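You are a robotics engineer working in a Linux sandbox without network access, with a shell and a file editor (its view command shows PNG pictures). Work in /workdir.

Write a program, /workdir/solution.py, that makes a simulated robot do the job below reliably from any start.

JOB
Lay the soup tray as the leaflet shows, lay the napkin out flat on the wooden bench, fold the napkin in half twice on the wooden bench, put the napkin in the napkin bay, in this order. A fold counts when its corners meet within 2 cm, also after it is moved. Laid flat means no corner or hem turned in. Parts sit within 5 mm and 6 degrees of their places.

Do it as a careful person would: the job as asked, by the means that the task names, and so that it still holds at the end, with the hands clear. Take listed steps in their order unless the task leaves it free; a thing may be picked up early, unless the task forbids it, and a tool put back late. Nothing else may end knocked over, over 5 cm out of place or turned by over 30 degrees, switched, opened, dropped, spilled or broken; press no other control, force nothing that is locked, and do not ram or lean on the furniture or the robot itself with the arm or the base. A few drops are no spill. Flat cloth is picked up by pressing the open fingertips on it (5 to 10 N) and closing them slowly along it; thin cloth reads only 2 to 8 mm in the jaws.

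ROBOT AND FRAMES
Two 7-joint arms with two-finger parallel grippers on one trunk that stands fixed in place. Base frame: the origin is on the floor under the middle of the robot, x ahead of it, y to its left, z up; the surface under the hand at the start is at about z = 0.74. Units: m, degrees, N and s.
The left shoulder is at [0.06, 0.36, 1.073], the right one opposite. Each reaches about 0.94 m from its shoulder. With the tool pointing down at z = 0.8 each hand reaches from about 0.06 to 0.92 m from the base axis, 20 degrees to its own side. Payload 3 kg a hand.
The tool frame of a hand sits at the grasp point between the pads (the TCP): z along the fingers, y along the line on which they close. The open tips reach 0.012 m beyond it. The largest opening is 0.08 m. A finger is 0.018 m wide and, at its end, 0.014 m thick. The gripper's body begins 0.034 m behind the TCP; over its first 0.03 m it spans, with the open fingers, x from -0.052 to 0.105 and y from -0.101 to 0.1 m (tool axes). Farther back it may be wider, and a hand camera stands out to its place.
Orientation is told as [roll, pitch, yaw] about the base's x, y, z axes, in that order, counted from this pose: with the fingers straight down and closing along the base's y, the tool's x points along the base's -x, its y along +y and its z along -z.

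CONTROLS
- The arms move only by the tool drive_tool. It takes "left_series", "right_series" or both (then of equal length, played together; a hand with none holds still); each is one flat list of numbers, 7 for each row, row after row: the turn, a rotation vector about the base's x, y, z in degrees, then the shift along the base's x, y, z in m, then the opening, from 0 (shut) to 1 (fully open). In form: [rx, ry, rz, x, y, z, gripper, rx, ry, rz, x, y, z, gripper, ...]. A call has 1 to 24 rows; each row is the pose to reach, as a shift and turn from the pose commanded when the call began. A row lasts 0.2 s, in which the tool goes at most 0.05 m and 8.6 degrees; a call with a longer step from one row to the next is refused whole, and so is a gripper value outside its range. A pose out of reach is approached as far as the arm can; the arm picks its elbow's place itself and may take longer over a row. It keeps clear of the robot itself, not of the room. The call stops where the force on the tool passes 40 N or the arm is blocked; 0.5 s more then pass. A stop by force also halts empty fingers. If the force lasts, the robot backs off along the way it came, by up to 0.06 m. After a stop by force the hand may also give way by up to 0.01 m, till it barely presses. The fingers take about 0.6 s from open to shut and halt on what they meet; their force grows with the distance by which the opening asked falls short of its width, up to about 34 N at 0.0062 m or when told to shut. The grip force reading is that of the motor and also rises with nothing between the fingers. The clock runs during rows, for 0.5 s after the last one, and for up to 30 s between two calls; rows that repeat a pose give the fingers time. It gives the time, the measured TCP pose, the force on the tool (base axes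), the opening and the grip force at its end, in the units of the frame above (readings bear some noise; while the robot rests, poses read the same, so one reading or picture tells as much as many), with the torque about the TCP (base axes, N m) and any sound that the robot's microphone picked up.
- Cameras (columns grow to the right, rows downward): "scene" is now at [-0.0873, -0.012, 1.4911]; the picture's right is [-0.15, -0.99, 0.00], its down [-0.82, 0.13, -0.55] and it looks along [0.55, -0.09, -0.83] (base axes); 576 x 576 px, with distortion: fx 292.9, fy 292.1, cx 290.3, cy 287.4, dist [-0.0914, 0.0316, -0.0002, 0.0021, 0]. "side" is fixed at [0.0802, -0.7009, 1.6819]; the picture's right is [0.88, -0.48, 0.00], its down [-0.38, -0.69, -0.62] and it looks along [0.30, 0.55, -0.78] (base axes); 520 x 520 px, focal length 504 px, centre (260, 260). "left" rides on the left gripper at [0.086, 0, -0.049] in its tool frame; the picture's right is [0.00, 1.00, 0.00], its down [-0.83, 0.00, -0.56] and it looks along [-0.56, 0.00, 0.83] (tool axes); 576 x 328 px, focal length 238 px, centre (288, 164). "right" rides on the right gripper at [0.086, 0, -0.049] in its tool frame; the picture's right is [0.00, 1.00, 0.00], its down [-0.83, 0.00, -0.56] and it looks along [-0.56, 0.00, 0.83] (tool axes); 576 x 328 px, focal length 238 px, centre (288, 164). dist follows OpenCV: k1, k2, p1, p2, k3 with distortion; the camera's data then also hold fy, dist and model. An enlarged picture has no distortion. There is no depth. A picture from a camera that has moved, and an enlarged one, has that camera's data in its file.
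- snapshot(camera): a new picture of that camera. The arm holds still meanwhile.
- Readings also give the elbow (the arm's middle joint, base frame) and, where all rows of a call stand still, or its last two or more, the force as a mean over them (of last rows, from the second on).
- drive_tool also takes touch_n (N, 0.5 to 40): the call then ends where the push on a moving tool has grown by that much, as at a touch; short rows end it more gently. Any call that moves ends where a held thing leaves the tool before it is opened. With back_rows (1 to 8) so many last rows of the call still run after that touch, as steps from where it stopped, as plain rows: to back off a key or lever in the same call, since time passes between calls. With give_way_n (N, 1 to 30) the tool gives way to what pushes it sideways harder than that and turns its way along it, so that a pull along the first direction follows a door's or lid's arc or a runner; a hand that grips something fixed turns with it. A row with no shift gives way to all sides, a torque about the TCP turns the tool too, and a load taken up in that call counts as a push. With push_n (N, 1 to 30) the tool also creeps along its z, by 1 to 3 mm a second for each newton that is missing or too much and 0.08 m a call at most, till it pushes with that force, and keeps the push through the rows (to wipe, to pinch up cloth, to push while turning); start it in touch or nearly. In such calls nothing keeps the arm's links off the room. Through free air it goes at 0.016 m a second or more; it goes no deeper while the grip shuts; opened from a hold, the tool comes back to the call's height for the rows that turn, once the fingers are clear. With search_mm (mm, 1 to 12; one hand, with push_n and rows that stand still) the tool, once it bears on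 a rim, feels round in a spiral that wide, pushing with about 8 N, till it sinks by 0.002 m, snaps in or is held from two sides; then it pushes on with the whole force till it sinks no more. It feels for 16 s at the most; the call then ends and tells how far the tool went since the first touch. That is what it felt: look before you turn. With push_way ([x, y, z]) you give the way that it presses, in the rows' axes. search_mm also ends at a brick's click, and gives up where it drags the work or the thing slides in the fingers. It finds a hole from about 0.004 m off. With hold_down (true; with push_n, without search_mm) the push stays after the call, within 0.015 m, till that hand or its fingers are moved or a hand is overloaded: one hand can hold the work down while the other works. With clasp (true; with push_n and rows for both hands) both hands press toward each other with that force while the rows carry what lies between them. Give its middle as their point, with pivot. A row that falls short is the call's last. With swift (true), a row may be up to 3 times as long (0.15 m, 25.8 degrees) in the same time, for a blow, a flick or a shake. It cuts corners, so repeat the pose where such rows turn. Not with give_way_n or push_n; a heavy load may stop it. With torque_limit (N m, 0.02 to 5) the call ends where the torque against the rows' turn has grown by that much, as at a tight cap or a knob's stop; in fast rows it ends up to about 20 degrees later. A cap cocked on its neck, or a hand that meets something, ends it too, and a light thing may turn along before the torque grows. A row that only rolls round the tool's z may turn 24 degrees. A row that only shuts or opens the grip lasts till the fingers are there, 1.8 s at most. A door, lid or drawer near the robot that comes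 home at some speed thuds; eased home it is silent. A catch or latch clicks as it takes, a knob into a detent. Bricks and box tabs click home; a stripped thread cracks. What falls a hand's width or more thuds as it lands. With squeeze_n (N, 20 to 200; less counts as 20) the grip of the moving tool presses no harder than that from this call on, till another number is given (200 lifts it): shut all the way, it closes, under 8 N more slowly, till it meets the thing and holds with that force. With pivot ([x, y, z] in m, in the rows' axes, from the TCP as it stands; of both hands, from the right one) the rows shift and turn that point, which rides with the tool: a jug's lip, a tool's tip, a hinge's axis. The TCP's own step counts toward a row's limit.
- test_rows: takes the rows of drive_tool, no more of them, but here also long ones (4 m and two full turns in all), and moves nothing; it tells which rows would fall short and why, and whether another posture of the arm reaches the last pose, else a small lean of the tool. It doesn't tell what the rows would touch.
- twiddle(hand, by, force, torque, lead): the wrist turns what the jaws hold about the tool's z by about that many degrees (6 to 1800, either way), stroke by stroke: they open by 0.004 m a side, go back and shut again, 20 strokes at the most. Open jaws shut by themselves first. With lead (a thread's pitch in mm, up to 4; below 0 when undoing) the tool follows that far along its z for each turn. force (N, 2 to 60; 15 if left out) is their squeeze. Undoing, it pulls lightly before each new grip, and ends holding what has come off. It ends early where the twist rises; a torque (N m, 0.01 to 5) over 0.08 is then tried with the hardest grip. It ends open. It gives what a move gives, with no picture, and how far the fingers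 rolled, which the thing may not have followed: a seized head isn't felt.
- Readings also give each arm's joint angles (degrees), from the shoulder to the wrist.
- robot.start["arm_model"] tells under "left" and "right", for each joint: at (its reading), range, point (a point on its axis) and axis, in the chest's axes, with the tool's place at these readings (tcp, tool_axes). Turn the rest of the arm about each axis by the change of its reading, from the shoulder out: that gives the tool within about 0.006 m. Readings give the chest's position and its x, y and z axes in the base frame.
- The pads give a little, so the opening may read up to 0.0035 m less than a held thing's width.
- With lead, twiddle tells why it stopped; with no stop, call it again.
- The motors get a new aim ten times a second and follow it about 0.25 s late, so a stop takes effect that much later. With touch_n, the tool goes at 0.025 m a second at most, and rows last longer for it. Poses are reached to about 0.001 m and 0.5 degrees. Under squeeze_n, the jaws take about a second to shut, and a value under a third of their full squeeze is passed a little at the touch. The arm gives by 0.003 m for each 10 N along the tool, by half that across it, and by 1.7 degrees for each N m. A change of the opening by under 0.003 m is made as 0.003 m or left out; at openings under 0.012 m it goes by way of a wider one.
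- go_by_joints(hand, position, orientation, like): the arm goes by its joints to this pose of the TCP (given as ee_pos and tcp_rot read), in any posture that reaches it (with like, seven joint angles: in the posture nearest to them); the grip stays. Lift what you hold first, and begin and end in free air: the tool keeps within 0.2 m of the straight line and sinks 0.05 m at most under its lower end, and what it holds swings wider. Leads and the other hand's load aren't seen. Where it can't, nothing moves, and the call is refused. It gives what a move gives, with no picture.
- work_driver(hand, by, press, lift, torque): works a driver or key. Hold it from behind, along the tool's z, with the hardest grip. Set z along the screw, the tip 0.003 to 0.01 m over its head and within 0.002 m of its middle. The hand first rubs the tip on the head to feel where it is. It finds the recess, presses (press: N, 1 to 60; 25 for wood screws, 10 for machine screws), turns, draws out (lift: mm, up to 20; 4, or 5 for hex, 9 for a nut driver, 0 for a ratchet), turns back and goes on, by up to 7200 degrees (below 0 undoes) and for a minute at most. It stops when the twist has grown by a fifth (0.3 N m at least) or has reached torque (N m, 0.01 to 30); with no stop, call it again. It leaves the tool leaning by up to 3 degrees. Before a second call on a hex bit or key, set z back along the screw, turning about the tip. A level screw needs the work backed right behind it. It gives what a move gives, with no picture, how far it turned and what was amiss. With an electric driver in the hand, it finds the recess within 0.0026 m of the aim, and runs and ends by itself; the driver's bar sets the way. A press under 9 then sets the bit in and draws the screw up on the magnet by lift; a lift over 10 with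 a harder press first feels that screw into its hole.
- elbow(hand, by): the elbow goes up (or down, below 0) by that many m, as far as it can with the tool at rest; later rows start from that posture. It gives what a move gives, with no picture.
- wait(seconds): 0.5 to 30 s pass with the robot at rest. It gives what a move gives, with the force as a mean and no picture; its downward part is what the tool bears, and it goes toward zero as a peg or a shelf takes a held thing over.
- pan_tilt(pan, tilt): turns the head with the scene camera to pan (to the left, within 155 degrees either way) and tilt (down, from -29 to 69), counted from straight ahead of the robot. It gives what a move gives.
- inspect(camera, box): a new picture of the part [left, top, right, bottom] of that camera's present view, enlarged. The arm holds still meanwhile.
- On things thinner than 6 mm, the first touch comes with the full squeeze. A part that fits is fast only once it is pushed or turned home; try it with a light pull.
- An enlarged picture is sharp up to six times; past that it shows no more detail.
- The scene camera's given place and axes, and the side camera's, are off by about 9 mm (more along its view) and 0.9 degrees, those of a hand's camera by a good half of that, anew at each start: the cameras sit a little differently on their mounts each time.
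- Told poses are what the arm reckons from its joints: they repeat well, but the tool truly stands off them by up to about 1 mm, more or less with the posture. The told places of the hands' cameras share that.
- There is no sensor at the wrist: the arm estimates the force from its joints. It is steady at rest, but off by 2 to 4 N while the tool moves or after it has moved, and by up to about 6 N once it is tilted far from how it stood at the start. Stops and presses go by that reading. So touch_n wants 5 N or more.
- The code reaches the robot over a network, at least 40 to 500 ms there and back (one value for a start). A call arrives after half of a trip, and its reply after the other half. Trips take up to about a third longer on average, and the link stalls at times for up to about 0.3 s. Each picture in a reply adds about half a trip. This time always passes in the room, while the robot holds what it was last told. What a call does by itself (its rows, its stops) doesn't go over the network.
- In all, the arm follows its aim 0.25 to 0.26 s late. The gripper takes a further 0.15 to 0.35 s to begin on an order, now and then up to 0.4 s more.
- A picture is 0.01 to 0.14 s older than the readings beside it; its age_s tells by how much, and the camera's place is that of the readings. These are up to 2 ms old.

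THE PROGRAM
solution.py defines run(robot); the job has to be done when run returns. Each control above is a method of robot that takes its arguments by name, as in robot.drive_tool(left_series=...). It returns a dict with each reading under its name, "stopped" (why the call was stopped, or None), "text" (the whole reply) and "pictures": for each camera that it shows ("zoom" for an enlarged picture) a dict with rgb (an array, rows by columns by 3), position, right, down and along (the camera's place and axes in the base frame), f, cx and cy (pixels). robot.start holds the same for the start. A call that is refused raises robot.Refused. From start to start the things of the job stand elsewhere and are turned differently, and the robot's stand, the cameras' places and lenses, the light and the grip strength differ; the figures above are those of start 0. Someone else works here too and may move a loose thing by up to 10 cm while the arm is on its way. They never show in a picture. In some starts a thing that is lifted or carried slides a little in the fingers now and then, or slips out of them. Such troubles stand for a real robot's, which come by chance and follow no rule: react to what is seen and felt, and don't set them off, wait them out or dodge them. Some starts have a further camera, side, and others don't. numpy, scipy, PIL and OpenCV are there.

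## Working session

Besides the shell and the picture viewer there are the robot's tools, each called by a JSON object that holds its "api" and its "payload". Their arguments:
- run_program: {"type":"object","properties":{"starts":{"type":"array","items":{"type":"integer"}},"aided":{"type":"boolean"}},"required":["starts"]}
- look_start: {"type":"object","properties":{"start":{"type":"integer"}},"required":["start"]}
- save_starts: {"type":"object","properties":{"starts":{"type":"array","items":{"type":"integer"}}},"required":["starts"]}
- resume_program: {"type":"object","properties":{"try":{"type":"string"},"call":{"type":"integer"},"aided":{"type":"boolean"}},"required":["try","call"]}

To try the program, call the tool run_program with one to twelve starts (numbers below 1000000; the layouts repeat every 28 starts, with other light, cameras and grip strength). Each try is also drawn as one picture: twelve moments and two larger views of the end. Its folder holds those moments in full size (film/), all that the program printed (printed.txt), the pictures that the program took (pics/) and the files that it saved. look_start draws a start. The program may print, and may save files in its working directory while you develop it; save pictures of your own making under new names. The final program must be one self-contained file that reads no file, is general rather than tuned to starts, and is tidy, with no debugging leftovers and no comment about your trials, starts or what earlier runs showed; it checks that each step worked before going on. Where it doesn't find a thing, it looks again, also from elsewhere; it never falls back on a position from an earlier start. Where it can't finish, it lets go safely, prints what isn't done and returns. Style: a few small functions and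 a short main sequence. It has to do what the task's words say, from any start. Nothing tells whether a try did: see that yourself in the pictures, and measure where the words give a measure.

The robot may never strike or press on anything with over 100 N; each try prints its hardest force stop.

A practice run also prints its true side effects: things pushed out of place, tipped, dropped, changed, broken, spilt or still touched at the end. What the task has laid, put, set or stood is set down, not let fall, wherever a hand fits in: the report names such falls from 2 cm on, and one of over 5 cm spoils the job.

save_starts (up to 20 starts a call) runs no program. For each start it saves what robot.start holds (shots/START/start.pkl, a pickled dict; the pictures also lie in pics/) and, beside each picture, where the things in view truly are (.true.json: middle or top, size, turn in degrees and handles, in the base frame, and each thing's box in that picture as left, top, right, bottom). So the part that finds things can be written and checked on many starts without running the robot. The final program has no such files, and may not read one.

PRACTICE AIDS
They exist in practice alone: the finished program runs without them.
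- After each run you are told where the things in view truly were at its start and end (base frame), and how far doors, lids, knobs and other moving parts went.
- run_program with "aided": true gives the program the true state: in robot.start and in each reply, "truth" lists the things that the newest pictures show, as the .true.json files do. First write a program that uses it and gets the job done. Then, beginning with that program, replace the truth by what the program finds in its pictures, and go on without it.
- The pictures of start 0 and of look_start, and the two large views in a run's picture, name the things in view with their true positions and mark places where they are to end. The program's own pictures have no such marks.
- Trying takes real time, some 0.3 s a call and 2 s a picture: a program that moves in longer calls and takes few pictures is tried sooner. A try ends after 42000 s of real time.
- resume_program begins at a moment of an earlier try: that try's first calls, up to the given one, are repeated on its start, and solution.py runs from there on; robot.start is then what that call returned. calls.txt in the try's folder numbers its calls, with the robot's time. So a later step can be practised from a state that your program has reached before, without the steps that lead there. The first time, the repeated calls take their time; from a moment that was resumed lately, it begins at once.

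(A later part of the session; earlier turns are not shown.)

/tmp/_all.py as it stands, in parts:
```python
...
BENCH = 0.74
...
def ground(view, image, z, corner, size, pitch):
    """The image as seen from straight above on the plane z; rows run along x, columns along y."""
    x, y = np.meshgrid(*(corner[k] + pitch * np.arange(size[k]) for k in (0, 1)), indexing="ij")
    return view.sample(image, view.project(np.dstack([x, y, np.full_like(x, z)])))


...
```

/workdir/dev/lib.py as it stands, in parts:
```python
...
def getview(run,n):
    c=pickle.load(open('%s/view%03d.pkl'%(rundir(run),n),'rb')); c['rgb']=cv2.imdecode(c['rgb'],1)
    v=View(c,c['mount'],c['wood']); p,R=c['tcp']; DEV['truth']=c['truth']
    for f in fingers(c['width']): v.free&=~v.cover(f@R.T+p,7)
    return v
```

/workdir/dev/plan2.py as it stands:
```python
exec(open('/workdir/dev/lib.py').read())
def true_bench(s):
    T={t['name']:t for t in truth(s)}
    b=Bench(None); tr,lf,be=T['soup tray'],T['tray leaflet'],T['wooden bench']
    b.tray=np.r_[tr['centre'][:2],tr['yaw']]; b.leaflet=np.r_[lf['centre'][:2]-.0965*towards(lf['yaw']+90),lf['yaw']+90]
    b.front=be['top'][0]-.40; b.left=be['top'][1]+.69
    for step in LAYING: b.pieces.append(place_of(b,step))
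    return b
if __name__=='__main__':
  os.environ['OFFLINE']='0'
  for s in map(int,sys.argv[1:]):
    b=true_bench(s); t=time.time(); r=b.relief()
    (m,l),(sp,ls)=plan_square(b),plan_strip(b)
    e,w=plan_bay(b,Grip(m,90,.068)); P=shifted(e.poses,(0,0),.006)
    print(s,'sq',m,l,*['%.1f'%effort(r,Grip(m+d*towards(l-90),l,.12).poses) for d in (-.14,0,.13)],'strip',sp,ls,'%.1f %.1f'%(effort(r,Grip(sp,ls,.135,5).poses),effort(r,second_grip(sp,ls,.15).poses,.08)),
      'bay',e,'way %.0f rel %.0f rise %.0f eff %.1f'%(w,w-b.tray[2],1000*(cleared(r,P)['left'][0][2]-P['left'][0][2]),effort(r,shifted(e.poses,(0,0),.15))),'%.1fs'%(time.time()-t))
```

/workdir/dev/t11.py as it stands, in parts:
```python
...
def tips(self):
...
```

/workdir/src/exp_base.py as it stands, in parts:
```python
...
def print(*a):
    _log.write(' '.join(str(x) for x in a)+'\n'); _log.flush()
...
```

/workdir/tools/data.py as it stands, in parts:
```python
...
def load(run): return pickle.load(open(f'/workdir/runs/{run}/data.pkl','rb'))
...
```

```bash
cd /workdir; cat dev/t11.py; echo ------; cat dev/hooks.py; echo -----; cat dev/cloth_run.py; echo ----; cat dev/lib.py; echo; echo ----; cat dev/mock.py; cat build.py
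```

```text
exec(open('/workdir/dev/cl.py').read())
def tips(self):
    o=self.outline; ahead,behind=(unit(np.roll(o,-12*s,0)-np.roll(o,-3*s,0)) for s in (1,-1))
    sharp=np.sum((o-(np.roll(o,8,0)+np.roll(o,-8,0))/2)*-self.inward,1)
    found=[]
    for i in np.flatnonzero((sharp>0.012)&(sharp==maximum_filter1d(sharp,11,mode='wrap'))):
        a,b=ahead[i],behind[i]
        if not 55<angle(a,b)<125: continue
        p,q=o[(i+7)%len(o)],o[i-7]
        apex=p+a*np.linalg.solve(np.array([a,-b]).T,q-p)[0]
        d=np.arange(0.006,0.058,0.002)
        W=self.sample(self.white*self.mask,apex+d[:,None,None]*a+d[None,:,None]*b)
        prof=[W.mean(k) for k in (0,1)]
        c=[p[(d>0.021)&(d<0.043)].max()-p[d<0.017].max() for p in prof]
        T=max(np.corrcoef(W.ravel(),np.maximum(np.exp(-((d[:,None]-m)/0.005)**2),np.exp(-((d[None]-n)/0.005)**2)).ravel())[0,1] for m in np.arange(0.024,0.043,0.003) for n in np.arange(0.024,0.043,0.003))
        found.append((i,apex,angle(a,b),distance(apex,o[i]),min(c),T))
    return found
from scipy.ndimage import maximum_filter1d
rows=[];miss=0;tot=0
for run,n,mid,K in pickle.load(open('/workdir/dev/labelled.pkl','rb')):
    sh=Sheet(getview(run,n),mid,BENCH+.001); F=tips(sh)
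    for i,apex,ang,gap,c,T in F:
        e=np.linalg.norm(K[:,:2]-apex,axis=1); k=e.argmin()
        rows.append((run,n,mid,apex,ang,gap,c,T,e[k],K[k,2]))
    for k in K:
        if np.linalg.norm(sh.outline-k[:2],axis=1).min()<0.006:
            tot+=1; miss+=not any(distance(f[1],k)<0.015 for f in F)
pickle.dump(rows,open('/workdir/dev/tips.pkl','wb'))
print(len(rows),'corners on outline',tot,'not candidates',miss)
R=np.array([r[4:] for r in rows]); good=R[:,4]<0.014
for name,col,ths in (('c',2,(0,.1,.2,.3,.4,.5)),('T',3,(.3,.4,.5,.6,.7,.8))):
    print(name,[(t,int((good&(R[:,col]>t)).sum()),int((~good&(R[:,col]>t)).sum())) for t in ths],good.sum(),(~good).sum())
s=good&(R[:,3]>.6); print('err',np.percentile(R[s,4],[50,75,90,97]))
------


# ---- dev hooks
import time as _time, pickle as _pickle, os as _os
np.set_printoptions(suppress=True, precision=4, linewidth=200)
_KIND={'straw bowl stand':'stand','clay soup bowl':'bowl','soup bowl lid':'lid','sauce dish':'dish','cork coaster':'coaster','red clay tumbler':'tumbler','salt shaker':'shaker'}
_D={'log':None,'truth':[],'n':0,'t0':_time.time(),'sim':0,'calls':0}
def _fmt(x):
    if isinstance(x,(float,np.floating)): return '%.4g'%x
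    if isinstance(x,(tuple,list)): return '('+' '.join(_fmt(y) for y in x)+')'
    if isinstance(x,np.ndarray): return '['+' '.join(_fmt(y) for y in np.round(x.astype(float),4).ravel())+']'
    return str(x)
def note(*a):
    line=' '.join(_fmt(x) for x in a)
    if _os.environ.get('OFFLINE'):
        if _os.environ['OFFLINE']=='1': print(line)
        return
    if _D['log'] is None: _D['log']=open('log.txt','a')
    _D['log'].write(line+'\n'); _D['log'].flush()
def note_move(arms,path,origin,options):
    s=arms.state; _D['sim']=s['time_s']
    note('  go t=%.1f r=%d'%(s['time_s'],_time.time()-_D['t0']),s['stopped'] or '',options or '',*[(h[0],np.array(s[h+'_ee_pos']),np.array(s[h+'_tcp_rot']),'err',round(1000*np.linalg.norm(s[h+'_ee_pos']-origin[h][0]),1),np.array(s[h+'_contact_force']),s[h+'_gripper_width'],s[h+'_grip_force']) for h in path])
def note_view(arms,hand,reply,view):
    _D['n']+=1; _D['truth']=reply.get('truth') or []
    note('  view',_D['n'],hand,np.array(arms.state[hand+'_joint angles']))
    pic=dict(view.picture); pic['rgb']=cv2.imencode('.png',pic['rgb'])[1]
    pic.update(tcp=arms.pose(hand),width=arms.width(hand),mount=arms.mount[hand],wood=arms.wood[hand],truth=_D['truth'],hand=hand)
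    _pickle.dump(pic,open('view%03d.pkl'%_D['n'],'wb'))
def _true(piece):
    T=[t for t in _D['truth'] if _KIND.get(t['name'])==piece.kind]
    if not T: return ''
    t=min(T,key=lambda t:distance(t['centre'],piece.middle))
    return 'true err %s tilt %s'%(_fmt(((piece.middle-t['centre'])*1000).round(1)),t['tilt'])
def note_piece(tag,piece,before=None):
    note(' ',tag,piece.kind,piece.middle,'tilt %.1f m %.2f c %.2f'%(piece.tilt(),piece.match,getattr(piece,'colour',-1)),'' if before is None else ('moved',((piece.middle-before.middle)*1000).round(1)),_true(piece))
def note_tray(tag,tray,quality,mount=None):
    T=[t for t in _D['truth'] if t['name']=='soup tray']
    note(' ',tag,tray,'q %.2f'%quality,'' if mount is None else np.r_[np.degrees(mount[:3]),mount[3:]*1000].round(2),T and (T[0]['centre'],T[0]['yaw']))
def note_leaflet(L):
    T=[t for t in _D['truth'] if 'leaflet' in t['name']]
    note('  leaflet',L,T and L-np.r_[T[0]['centre'][:2]-.0965*towards(T[0]['yaw']+90),T[0]['yaw']+90])
def note_held(arms,held,seen):
    s=seen.within(*arms.pose('right')); T=[t for t in _D['truth'] if _KIND.get(t['name'])==held.kind]
    p,R=arms.pose('right')
    tr=T and ((min((np.array(t['centre']) for t in T),key=lambda c:distance(c,seen.middle))-p)@R-held.middle)*1000
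    note('  held',held.kind,'seen-model',((s.middle-held.middle)*1000).round(1),'turn %.1f m %.2f'%(angle(s.axis,held.axis),seen.match),'true-model',tr if len(T)==0 else tr.round(1))
def _nap():
    T=[t for t in _D['truth'] if t['name']=='napkin']
    if not T: return 'napkin unseen'
    K=np.array(T[0]['own_corners']); _D['K']=K
    d=[int(round(1000*np.linalg.norm(K[i]-K[j]))) for i,j in ((0,1),(1,2),(2,3),(3,0),(0,2),(1,3))]
    return 'NAP open %.2f top %.3f d %s K %s'%(T[0]['lies_open'],T[0]['top_z'],d,(K*1000).round().astype(int).tolist())
def note_sheet(sheet):
    note(' sheet v%d share %.3f whole %d'%(_D['n'],sheet.share,sheet.whole),sheet.middle,_nap())
def note_cloth(arms,tag):
    if not _D.get('watch'): return note(' ',tag,[arms.width(h) for h in HANDS])
    r=arms.robot.snapshot(camera='scene'); _D['truth']=r.get('truth') or []
    note(' ',tag,[arms.width(h) for h in HANDS],_nap())
-----
import re as _re
def start_no(robot):
    m=_re.search(r'start(\d+)',_os.getcwd())
    key=tuple(np.round(robot.start['left_ee_pos'],3))
    return int(m[1]) if m else _STARTS.get(key,0)
def setup(robot):
    _D['watch']=True
    bench=Bench(Arms(robot))
    robot.pan_tilt(pan=18,tilt=52)
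    bench.rest("right"); bench.find_tray("left"); bench.find_edges(); bench.rest("left")
    bench.find_tray("right"); bench.find_leaflet(); bench.travel("right",*STANDBY)
    for step in LAYING: bench.pieces.append(place_of(bench,step))
    _pickle.dump(dict(tray=bench.tray,leaflet=bench.leaflet,front=bench.front,left=bench.left,mount=bench.arms.mount,wood=bench.arms.wood),open('bench.pkl','wb'))
    return bench
def iron(bench,sheet):
    arms=bench.arms
    K=_D['K'].copy(); mid=K[:,:2].mean(0)
    for k in K:
        if k[2]<0.747: continue
        xy=k[:2]+0.010*unit(mid-k[:2])
        if xy[0]<bench.front+0.02 or xy[1]>bench.left-0.02: continue
        poses=min(({"left":(at(xy,LOW+0.004),tool(yaw,pitch))} for yaw in (-120,-60,0) for pitch in (0,-15,15)),key=lambda p:effort(bench.relief(),p,0))
        note('iron',k,effort(bench.relief(),poses,0))
        if hover(bench,poses,0.0):
            arms.go({"left":()},rows=10,push_n=6)
            note_cloth(arms,'pressed')
            arms.go({"left":(arms.pose("left")[0]+0.06*UP,)},rows=3,hold=3)
            note_cloth(arms,'ironed')
    return look_at_napkin(bench,sheet.middle)
def run(robot):
    s=start_no(robot); note('start',s,_os.getcwd())
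    v=_ORDER.index(s) if s in _ORDER else 0
    KNOB.update(inset=(10,4)[v%4==3],ends=(0.035,0.015)[v%4==3],inset1=(0.024,0.014)[v%2],grab=(0.046,0.056)[v//2%2],push=(12,15)[v//4%2])
    note('knob',KNOB)
    bench=setup(robot)
    square,strip=plan_square(bench),plan_strip(bench); note('plans',square,strip)
    try:
        sheet=spread(bench,square,(0.78,bench.left-0.2))
        if v%3==0: sheet=iron(bench,sheet)
        sheet=fold_once(bench,sheet,strip)
        sheet=sheet and fold_again(bench,sheet,strip[1])
        sheet=sheet and put_in_bay(bench,sheet,strip[1])
    except Unfinished as trouble: note('UNFINISHED',trouble)
    except Exception:
        import traceback; note('CRASH',traceback.format_exc())
_ORDER=[0,1,3,5,6,11,12,13,15,21,23,25]
_STARTS={(0.496, 0.175, 1.02): 0, (0.518, 0.177, 1.041): 1, (0.601, 0.231, 1.052): 2, (0.539, 0.196, 1.068): 3, (0.577, 0.224, 1.039): 4, (0.5, 0.152, 0.999): 5, (0.602, 0.341, 1.073): 6, (0.406, 0.056, 1.067): 7, (0.508, 0.179, 1.046): 8, (0.632, 0.28, 1.065): 9, (0.546, 0.287, 1.076): 10, (0.437, 0.278, 1.038): 11, (0.613, 0.281, 1.048): 12, (0.541, 0.272, 1.045): 13, (0.594, 0.186, 0.999): 14, (0.601, 0.212, 1.014): 15, (0.477, 0.274, 1.029): 16, (0.605, 0.242, 1.035): 17, (0.596, 0.336, 0.978): 18, (0.629, 0.187, 1.016): 19, (0.54, 0.174, 1.031): 20, (0.581, 0.255, 1.047): 21, (0.65, 0.253, 1.061): 22, (0.619, 0.213, 0.978): 23, (0.637, 0.162, 1.003): 24, (0.577, 0.165, 1.036): 25, (0.564, 0.221, 0.999): 26, (0.492, 0.18, 1.069): 27}
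----
import sys,glob,time,pickle,os; sys.path.insert(0,'/workdir/tools')
os.environ.setdefault('OFFLINE','1')
from data import load,bgr
from mont import mont
from truth import truth
_src=''.join(open(f).read() for f in sorted(glob.glob('/workdir/part/*.py')))+open('/workdir/dev/hooks.py').read()
open('/tmp/_all.py','w').write(_src)
exec(compile(_src,'/tmp/_all.py','exec'))
DEV=_D
def dots(im,uv,col=(0,255,0),r=10):
    for u in np.clip(uv,-100,2000): cv2.circle(im,(int((u[0]-.5)*16),int((u[1]-.5)*16)),r,col,-1,cv2.LINE_AA,4)
KIND=_KIND
def rundir(run): return sorted(glob.glob('/workdir/runs/%s*'%run),key=len)[0]
def getview(run,n):
    c=pickle.load(open('%s/view%03d.pkl'%(rundir(run),n),'rb')); c['rgb']=cv2.imdecode(c['rgb'],1)
    v=View(c,c['mount'],c['wood']); p,R=c['tcp']; DEV['truth']=c['truth']
    for f in fingers(c['width']): v.free&=~v.cover(f@R.T+p,7)
    return v

----
"""mock.py RUN [extra.py]: run the cloth steps on a kinematic stand-in that replays RUN's napkin views"""
import sys; ARGS=sys.argv[1:]; sys.argv=sys.argv[:1]
import os; os.environ['OFFLINE']=os.environ.get('V','0')
exec(open('/workdir/dev/sheets.py').read())
class Mock:
    class Refused(Exception): pass
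    def __init__(self,s):
        self.start=pickle.load(open('/workdir/shots/%d/start.pkl'%s,'rb')); self.s=dict(self.start); self.s['stopped']=None; self.n=0
    def drive_tool(self,**k):
        self.n+=1
        for h in HANDS:
            if h+'_series' in k:
                r=np.array(k[h+'_series']).reshape(-1,7); assert 1<=len(r)<=24
                d=np.diff(np.vstack([np.zeros(7),r]),axis=0); assert np.linalg.norm(d[:,3:6],axis=1).max()<=0.05,d
                R=Rot.from_rotvec(np.vstack([np.zeros(3),r[:,:3]]),degrees=True); assert np.degrees((R[1:]*R[:-1].inv()).magnitude()).max()<=8.6
                self.s[h+'_ee_pos']=list(np.array(self.s[h+'_ee_pos'])+r[-1,3:6])
                self.s[h+'_tcp_rot']=list((R[-1]*Rot.from_euler('xyz',self.s[h+'_tcp_rot'],degrees=True)).as_euler('xyz',degrees=True))
                self.s[h+'_gripper_width']=max(0.002,r[-1,6]*.08); self.s[h+'_grip_force']=30*(r[-1,6]==0)
                self.s['time_s']+=len(r)*.2/2+.3
        return dict(self.s)
    def go_by_joints(self,hand,position,orientation,like):
        self.s[hand+'_ee_pos'],self.s[hand+'_tcp_rot']=position,orientation; return dict(self.s)
    def snapshot(self,camera): return dict(self.s,truth=DEV['truth'])
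    def pan_tilt(self,**k): return dict(self.s)
    def wait(self,**k): return dict(self.s)
RUN=ARGS[0]; S=int(RUN.split('start')[1])%28
for f in ARGS[1:]: exec(open(f).read())
_seq=[d for d in sheets(RUN) if d['share']>0.06]
def look_at_napkin(bench,xy,span=0.42):
    d=_seq.pop(0) if len(_seq)>1 else _seq[0]
    sh=Sheet(getview(RUN,d['n']),d['mid'],BENCH+.001); note_sheet(sh); return sh
def setup(robot):
    bench=Bench(Arms(robot)); b=pickle.load(open(rundir(RUN)+'/bench.pkl','rb'))
    bench.tray,bench.leaflet,bench.front,bench.left=b['tray'],b['leaflet'],b['front'],b['left']
    for step in LAYING: bench.pieces.append(place_of(bench,step))
    return bench
_note=note
def note(*a):
    if a and a[0] in('CRASH','UNFINISHED'): print(*a)
    else: _note(*a)
r=Mock(S); t=time.time(); run(r); print('ok',r.n,'calls',round(time.time()-t),'s; views left',len(_seq))
"""python build.py [final] [extra.py]: join part/*.py into solution.py"""
import glob,sys
src=''.join(open(f).read() for f in sorted(glob.glob('/workdir/part/*.py')))
if 'final' in sys.argv: src=''.join(l for l in src.splitlines(True) if not l.rstrip().endswith('# DEV'))
else:
    src+=open('/workdir/dev/hooks.py').read()
    for f in sys.argv[1:]: src+='\n\n'+open(f).read()
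compile(src,'solution.py','exec'); open('/workdir/solution.py','w').write(src); print(len(src.splitlines()),'lines')
```

```bash
cd /workdir; cat dev/cl.py; echo ----; cat dev/sheets.py; echo ----; sed -n 1,60p part/30_tray.py; cat tools/lg.sh; cat dev/res.sh; cat tools/mont.py
```

```text
__name__='x'
exec(open('/workdir/dev/plan2.py').read())
def show(sheet,size=0.46,K=None,grip=None,hems=True,pitch=0.001,middle=None):
    m=sheet.middle if middle is None else middle
    n=int(size/pitch); c=m-size/2
    im=ground(sheet.view,sheet.view.rgb,BENCH+.001,c,(n,n),pitch).astype(np.uint8)[::-1,::-1,::-1].copy()
    px=lambda p:(n-.5-(np.asarray(p)[...,:2]-c)/pitch)[...,::-1]
    if hems:
        for p,h in zip(sheet.outline,sheet.hems()): dots(im,px(p)[None],(255,int(255*h),0) if h<.5 else (0,255,0),20)
    if K is not None:
        for k,col in zip(K,[(0,255,255),(255,0,255),(255,255,0),(255,255,255)]): cv2.circle(im,tuple(np.int32(px(k)*16)),70,col,1,cv2.LINE_AA,4)
    if grip is not None and grip[0] is not None:
        for s in (1,-1): cv2.circle(im,tuple(np.int32(px(grip[0]+s*grip[2]*towards(grip[1])))),7,(255,0,0),-1)
    return im
----
"""sheets.py scale run... : every top view of the napkin with the grip chosen"""
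exec(open('/workdir/dev/cl.py').read())
import re,ast
def sheets(run):
    out=[]
    for line in open(rundir(run)+'/log.txt'):
        m=re.match(r' sheet v(\d+) share (\S+) whole (\d) \[(\S+) (\S+)\] (.*)',line)
        if m:
            K=np.array(ast.literal_eval(m[6].split(' K ')[1]))/1000 if ' K ' in m[6] else None
            out.append(dict(n=int(m[1]),share=float(m[2]),mid=np.array([float(m[4]),float(m[5])]),K=K,grip=None,txt=''))
        m=re.match(r'(grip|fold \d) \(\[(\S+) (\S+)\] (\S+) (\S+)\) (.*)',line)
        if m: out[-1]['grip']=(np.array([float(m[2]),float(m[3])]),float(m[4]),float(m[5])); out[-1]['txt']=m[6][:10]
    return out
if len(sys.argv)>2:
    ims=[];labs=[]
    for run in sys.argv[2:]:
        for d in sheets(run):
            if d['share']<0.06: continue
            sh=Sheet(getview(run,d['n']),d['mid'],BENCH+.001)
            ims.append(cv2.resize(show(sh,0.48,d['K'],d['grip']),(int(sys.argv[1]),)*2,interpolation=cv2.INTER_AREA)); labs.append('%s v%d %.2f %s'%(run.split('start')[1],d['n'],d['share'],d['txt']))
    mont(ims,'/workdir/view/a.png',max(1,1800//int(sys.argv[1])),1,labs)
----


# ---------------------------------------------------------------- the tray

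FLOOR = BENCH + 0.006
RING_HEIGHT = 0.0043
RINGS = {"dish 1": (-0.120, 0.100, 0.0213), "dish 2": (-0.045, 0.100, 0.0213), "dish 3": (0.030, 0.100, 0.0213),
         "shaker": (0.118, 0.110, 0.0183), "coaster": (0.105, 0.028, 0.0303), "stand": (0.100, -0.082, 0.0465)}
WALLS = [(-0.165, -0.15, -0.1587, 0.15, 0.016), (0.1587, -0.15, 0.165, 0.15, 0.016),
         (-0.165, -0.15, 0.165, -0.1437, 0.016), (-0.165, 0.1437, 0.165, 0.15, 0.016),
         (0.034, -0.15, 0.040, 0.055, 0.013), (-0.165, 0.049, 0.040, 0.055, 0.013)]
BAY = np.array([-0.0625, -0.0475])


def tray_edges():
    """Rows of x, y, the normal out of the dark wood, and its height, in the tray's frame."""
    rows = []
    for (x, y, radius), a in itertools.product(RINGS.values(), range(0, 360, 12)):
        n = towards(a)
        rows += [[*([x, y] + radius * n), *-n, RING_HEIGHT], [*([x, y] + (radius + 0.0042) * n), *n, RING_HEIGHT]]
    for (x0, y0, x1, y1, height), s in itertools.product(WALLS, np.linspace(0.08, 0.92, 24)):
        x, y = x0 + s * (x1 - x0), y0 + s * (y1 - y0)
        rows += [[x0, y, -1, 0, height], [x1, y, 1, 0, height]] if x1 - x0 < y1 - y0 else \
                [[x, y0, 0, -1, height], [x, y1, 0, 1, height]]
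    return np.array(rows)


TRAY_EDGES = tray_edges()


def on_tray(tray, xy):
    """A place in the tray's frame, in the base frame; tray is (x, y, yaw)."""
    return np.asarray(xy)[..., :2] @ turn(UP, tray[2])[:2, :2].T + tray[:2]


def in_tray(tray, xy):
    return (np.asarray(xy)[..., :2] - tray[:2]) @ turn(UP, tray[2])[:2, :2]


def tray_outline(tray, view, model):
    """Walls that face the camera end at the floor, the others at their top."""
    xy = on_tray(tray, model)
    outward = np.c_[on_tray([0, 0, tray[2]], model[:, 2:4]), np.zeros(len(xy))]
    hidden = ((view.eye[:2] - xy) * outward[:, :2]).sum(1) < 0
    return np.c_[xy, FLOOR + model[:, 4] * hidden], np.cross(UP, outward), outward


def fit_tray(tray, views, mount=None, reaches=(0.008, 0.004, 0.002), model=TRAY_EDGES, slack=(0.02, 0.02, 5)):
    """Refine the tray's pose, and the camera's mount if given. Returns both and the share of edges that fit."""
    guess = np.r_[tray, [] if mount is None else mount]
    slack = np.r_[slack, [0.01] * (len(guess) - 3)]

    def misses(x):
        if mount is not None:
            for view in views:
                view.remount(x[3:])
        return [e.misses(tray_outline(x, e.view, model)[0]) for e in edges]

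    def residuals(x):
        return np.concatenate([m * e.weight for m, e in zip(misses(x), edges)] + [(x - guess) / slack])
#!/bin/bash
# lg.sh RUN : log without the plain moves
grep -vE "^  go t=[0-9.]+ r=[0-9]+  +[({]|^  view|^repose " /workdir/runs/$1/log.txt | cut -c1-${2:-200}
#!/bin/bash
# res.sh RUN exp.py : dev build for a resume, with the bench of that run
cd /workdir
python - "$1" <<'P' > /tmp/_bench.py
import sys,pickle,glob,numpy as np
d=pickle.load(open(sorted(glob.glob('/workdir/runs/%s*'%sys.argv[1]),key=len)[0]+'/bench.pkl','rb'))
print('from numpy import array, float32, float64\n_B=%r'%{k:(v if not isinstance(v,np.floating) else float(v)) for k,v in d.items()})
print('''
def resumed(robot):
    _D['watch']=True
    bench=Bench(Arms(robot)); arms=bench.arms
    bench.tray,bench.leaflet,bench.front,bench.left,arms.mount,arms.wood=(_B[k] for k in ('tray','leaflet','front','left','mount','wood'))
    for h in HANDS: arms.opening[h]=arms.width(h) if arms.width(h)>.005 else 0.0
    for step in LAYING: bench.pieces.append(place_of(bench,step))
    return bench
''')
P
python build.py /tmp/_bench.py "${@:2}"
import sys,cv2,numpy as np
def mont(files,out,cols=3,scale=1.0,labels=None):
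    ims=[cv2.imread(f) if isinstance(f,str) else f for f in files]
    ims=[cv2.resize(i,None,fx=scale,fy=scale,interpolation=cv2.INTER_CUBIC if scale>1 else cv2.INTER_AREA) for i in ims]
    h=max(i.shape[0] for i in ims); w=max(i.shape[1] for i in ims)
    rows=(len(ims)+cols-1)//cols
    M=np.zeros((rows*h,cols*w,3),np.uint8)
    for k,i in enumerate(ims):
        if i.ndim==2: i=cv2.cvtColor(i,cv2.COLOR_GRAY2BGR)
        M[k//cols*h:k//cols*h+i.shape[0],k%cols*w:k%cols*w+i.shape[1]]=i
        lab=labels[k] if labels else (files[k][-28:] if isinstance(files[k],str) else str(k))
        cv2.putText(M,lab,(k%cols*w+3,k//cols*h+14),0,0.45,(0,255,255),1)
    cv2.imwrite(out,M)
if __name__=='__main__':
    mont(sys.argv[4:],sys.argv[1],int(sys.argv[2]),float(sys.argv[3]))
```

```bash
cd /workdir; cat > dev/t12.py <<'E'
exec(open('/workdir/dev/cl.py').read())
rows=pickle.load(open('/workdir/dev/tips.pkl','rb'))
bad=[r for r in rows if r[7]>0.7 and r[8]>=0.014]
print(len(bad))
L={(r,n):K for r,n,m,K in pickle.load(open('/workdir/dev/labelled.pkl','rb'))}
ims=[]
for run,n,mid,apex,ang,gap,c,T,e,z in bad[:56]:
    v=getview(run,n); c0=apex-0.08
    im=ground(v,v.rgb,BENCH+.001,c0,(160,160),0.001).astype(np.uint8)[...,::-1].copy()
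    cv2.circle(im,(80,80),3,(0,255,0),1)
    for k in L[(run,n)]:
        u=((k[:2]-c0)/0.001).astype(int); cv2.circle(im,(int(u[1]),int(u[0])),3,(255,0,0),-1)
    im=cv2.resize(im[::-1,::-1],None,fx=1.2,fy=1.2); cv2.putText(im,'%s %d e%d T%.2f'%(run.replace('start',''),n,e*1000,T),(2,12),0,.38,(0,0,0),1)
    ims.append(im)
while len(ims)%8: ims.append(ims[0]*0)
cv2.imwrite('/workdir/view/a.png',np.vstack([np.hstack(ims[i:i+8]) for i in range(0,len(ims),8)]))
E
python dev/t12.py
```

```text
56
```

View /workdir/view/a.png

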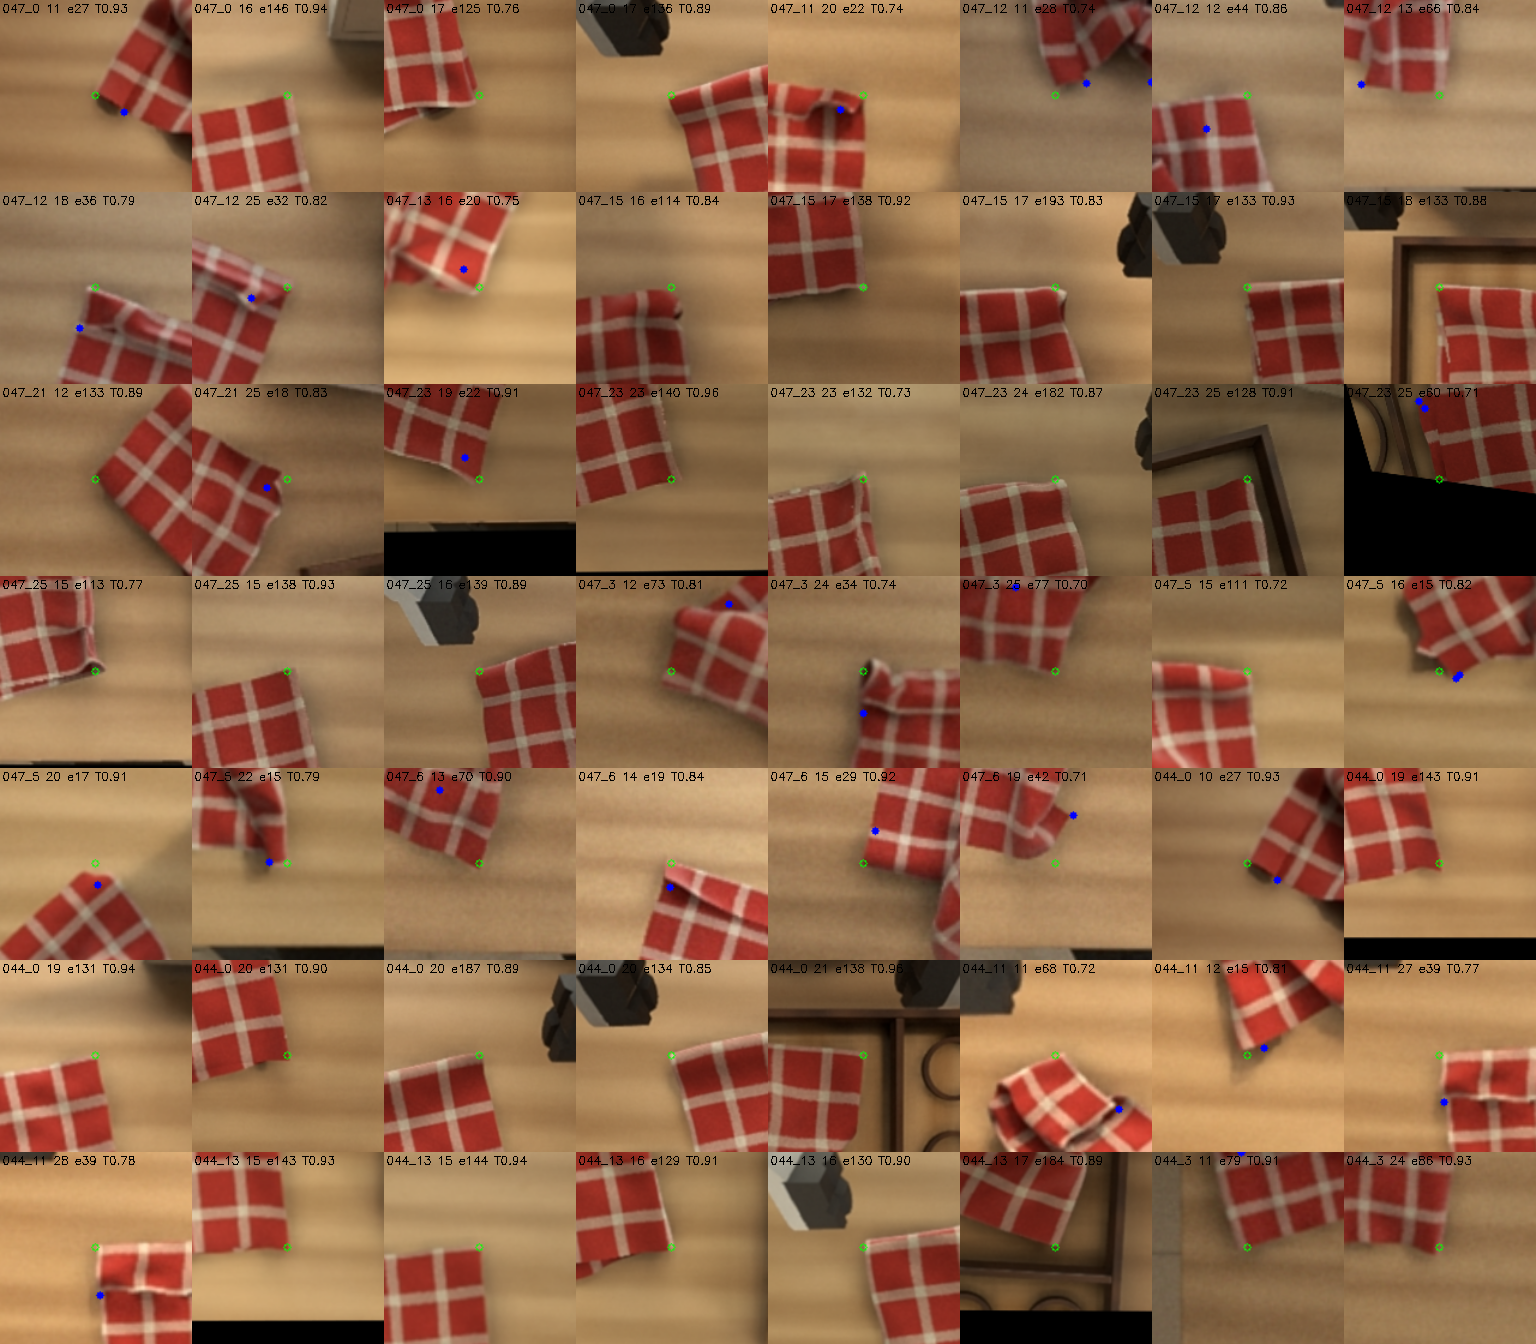

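```bash
cd /workdir; python dev/sheets.py 180 047_start0 047_start1 047_start5 047_start13 047_start15 047_start23 047_start25 2>&1 | tail -3
python - <<'E'
import re,glob,numpy as np
rows=[]
for f in glob.glob('/workdir/runs/0[45]*/log.txt'):
    for l in open(f):
        if 'push_n' in l and l.startswith('  go'):
            stop=re.match(r"  go t=\S+ r=\d+ (.*?) ?\{",l)[1]
            for m in re.finditer(r"\(([lr]) \[(\S+) (\S+) (\S+)\] \[(\S+) (\S+) (\S+)\] err \S+ \[(\S+) (\S+) (\S+)\]",l):
                p=np.array([float(m[2]),float(m[3]),float(m[4])])
                from scipy.spatial.transform import Rotation as R
                z=(R.from_euler('xyz',[float(m[5]),float(m[6]),float(m[7])],degrees=True).as_matrix()@np.diag([-1,1,-1]))[:,2]
                sh=np.array([.06,.36 if m[1]=='l' else -.36])
                if m[1]=='l': rows.append((np.linalg.norm(p[:2]-sh),np.linalg.norm((p-.207*z)[:2]-sh),'force' in stop or ' N' in stop,float(m[10]),stop[:60]))
A=np.array([r[:4] for r in rows],float)
for col in (0,1):
  for a in np.arange(.2,.7,.04):
    s=(A[:,col]>=a)&(A[:,col]<a+.04)
    if s.any(): print(col,round(a,2),s.sum(),int(A[s,2].sum()),np.round(np.percentile(A[s,3],[10,50,90]),1))
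print(set(r[4] for r in rows))
E
grep -l test_rows -r dev src | head
```

```text
0 0.28 10 5 [-0.5  0.4 10.3]
0 0.32 49 7 [ 0.3  4.5 16.3]
0 0.36 41 1 [1.6 5.8 9.1]
0 0.4 33 1 [2.2 5.6 8.5]
0 0.44 35 3 [1.5 5.4 7. ]
0 0.48 36 0 [0.2 6.4 8.4]
0 0.52 31 0 [0.9 6.4 8. ]
0 0.56 19 0 [4.4 6.3 9.2]
0 0.6 13 0 [ 1.1  6.2 12.5]
0 0.64 13 0 [1.2 6.  8.2]
0 0.68 17 0 [1.5 6.1 7.1]
1 0.28 20 6 [ 0.2  3.  15.9]
1 0.32 22 4 [ 0.2  4.4 11.5]
1 0.36 50 4 [ 0.3  5.6 11.8]
1 0.4 26 0 [2.4 5.4 8.2]
1 0.44 27 3 [1.8 5.4 7.7]
1 0.48 48 0 [0.3 6.4 8.1]
1 0.52 20 0 [1.2 6.5 8.7]
1 0.56 25 0 [ 2.4  6.4 10.6]
1 0.6 22 0 [5.3 6.2 8.1]
1 0.64 15 0 [0.3 6.  7.7]
1 0.68 28 0 [1.6 5.8 7.4]
{'', 'stopped in row 18 (right hand): the held thing left the tool', 'stopped in row 12 (left hand): the force on the tool passed ', 'stopped in row 12 (right hand): the held thing left the tool', 'stopped in row 2 (right hand): the arm was blocked; the comm', 'stopped in row 5 (left hand): the force on the tool passed i', 'stopped in row 16 (left hand): the held thing left the tool;', 'stopped in row 12 (left hand): the held thing left the tool;', 'stopped in row 1 (left hand): the force on the tool passed i', 'stopped in row 10 (left hand): the force on the tool passed ', 'stopped in row 8 (left hand): the held thing left the tool; ', 'stopped in row 7 (left hand): the force on the tool passed i', 'stopped in row 4 (left hand): the arm was blocked (forearm o', 'stopped in row 6 (left hand): the force on the tool passed i', 'stopped in row 8 (left hand): the force on the tool passed i', 'stopped in row 18 (left hand): the held thing left the tool;'}
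dev/exp/e54.py
```

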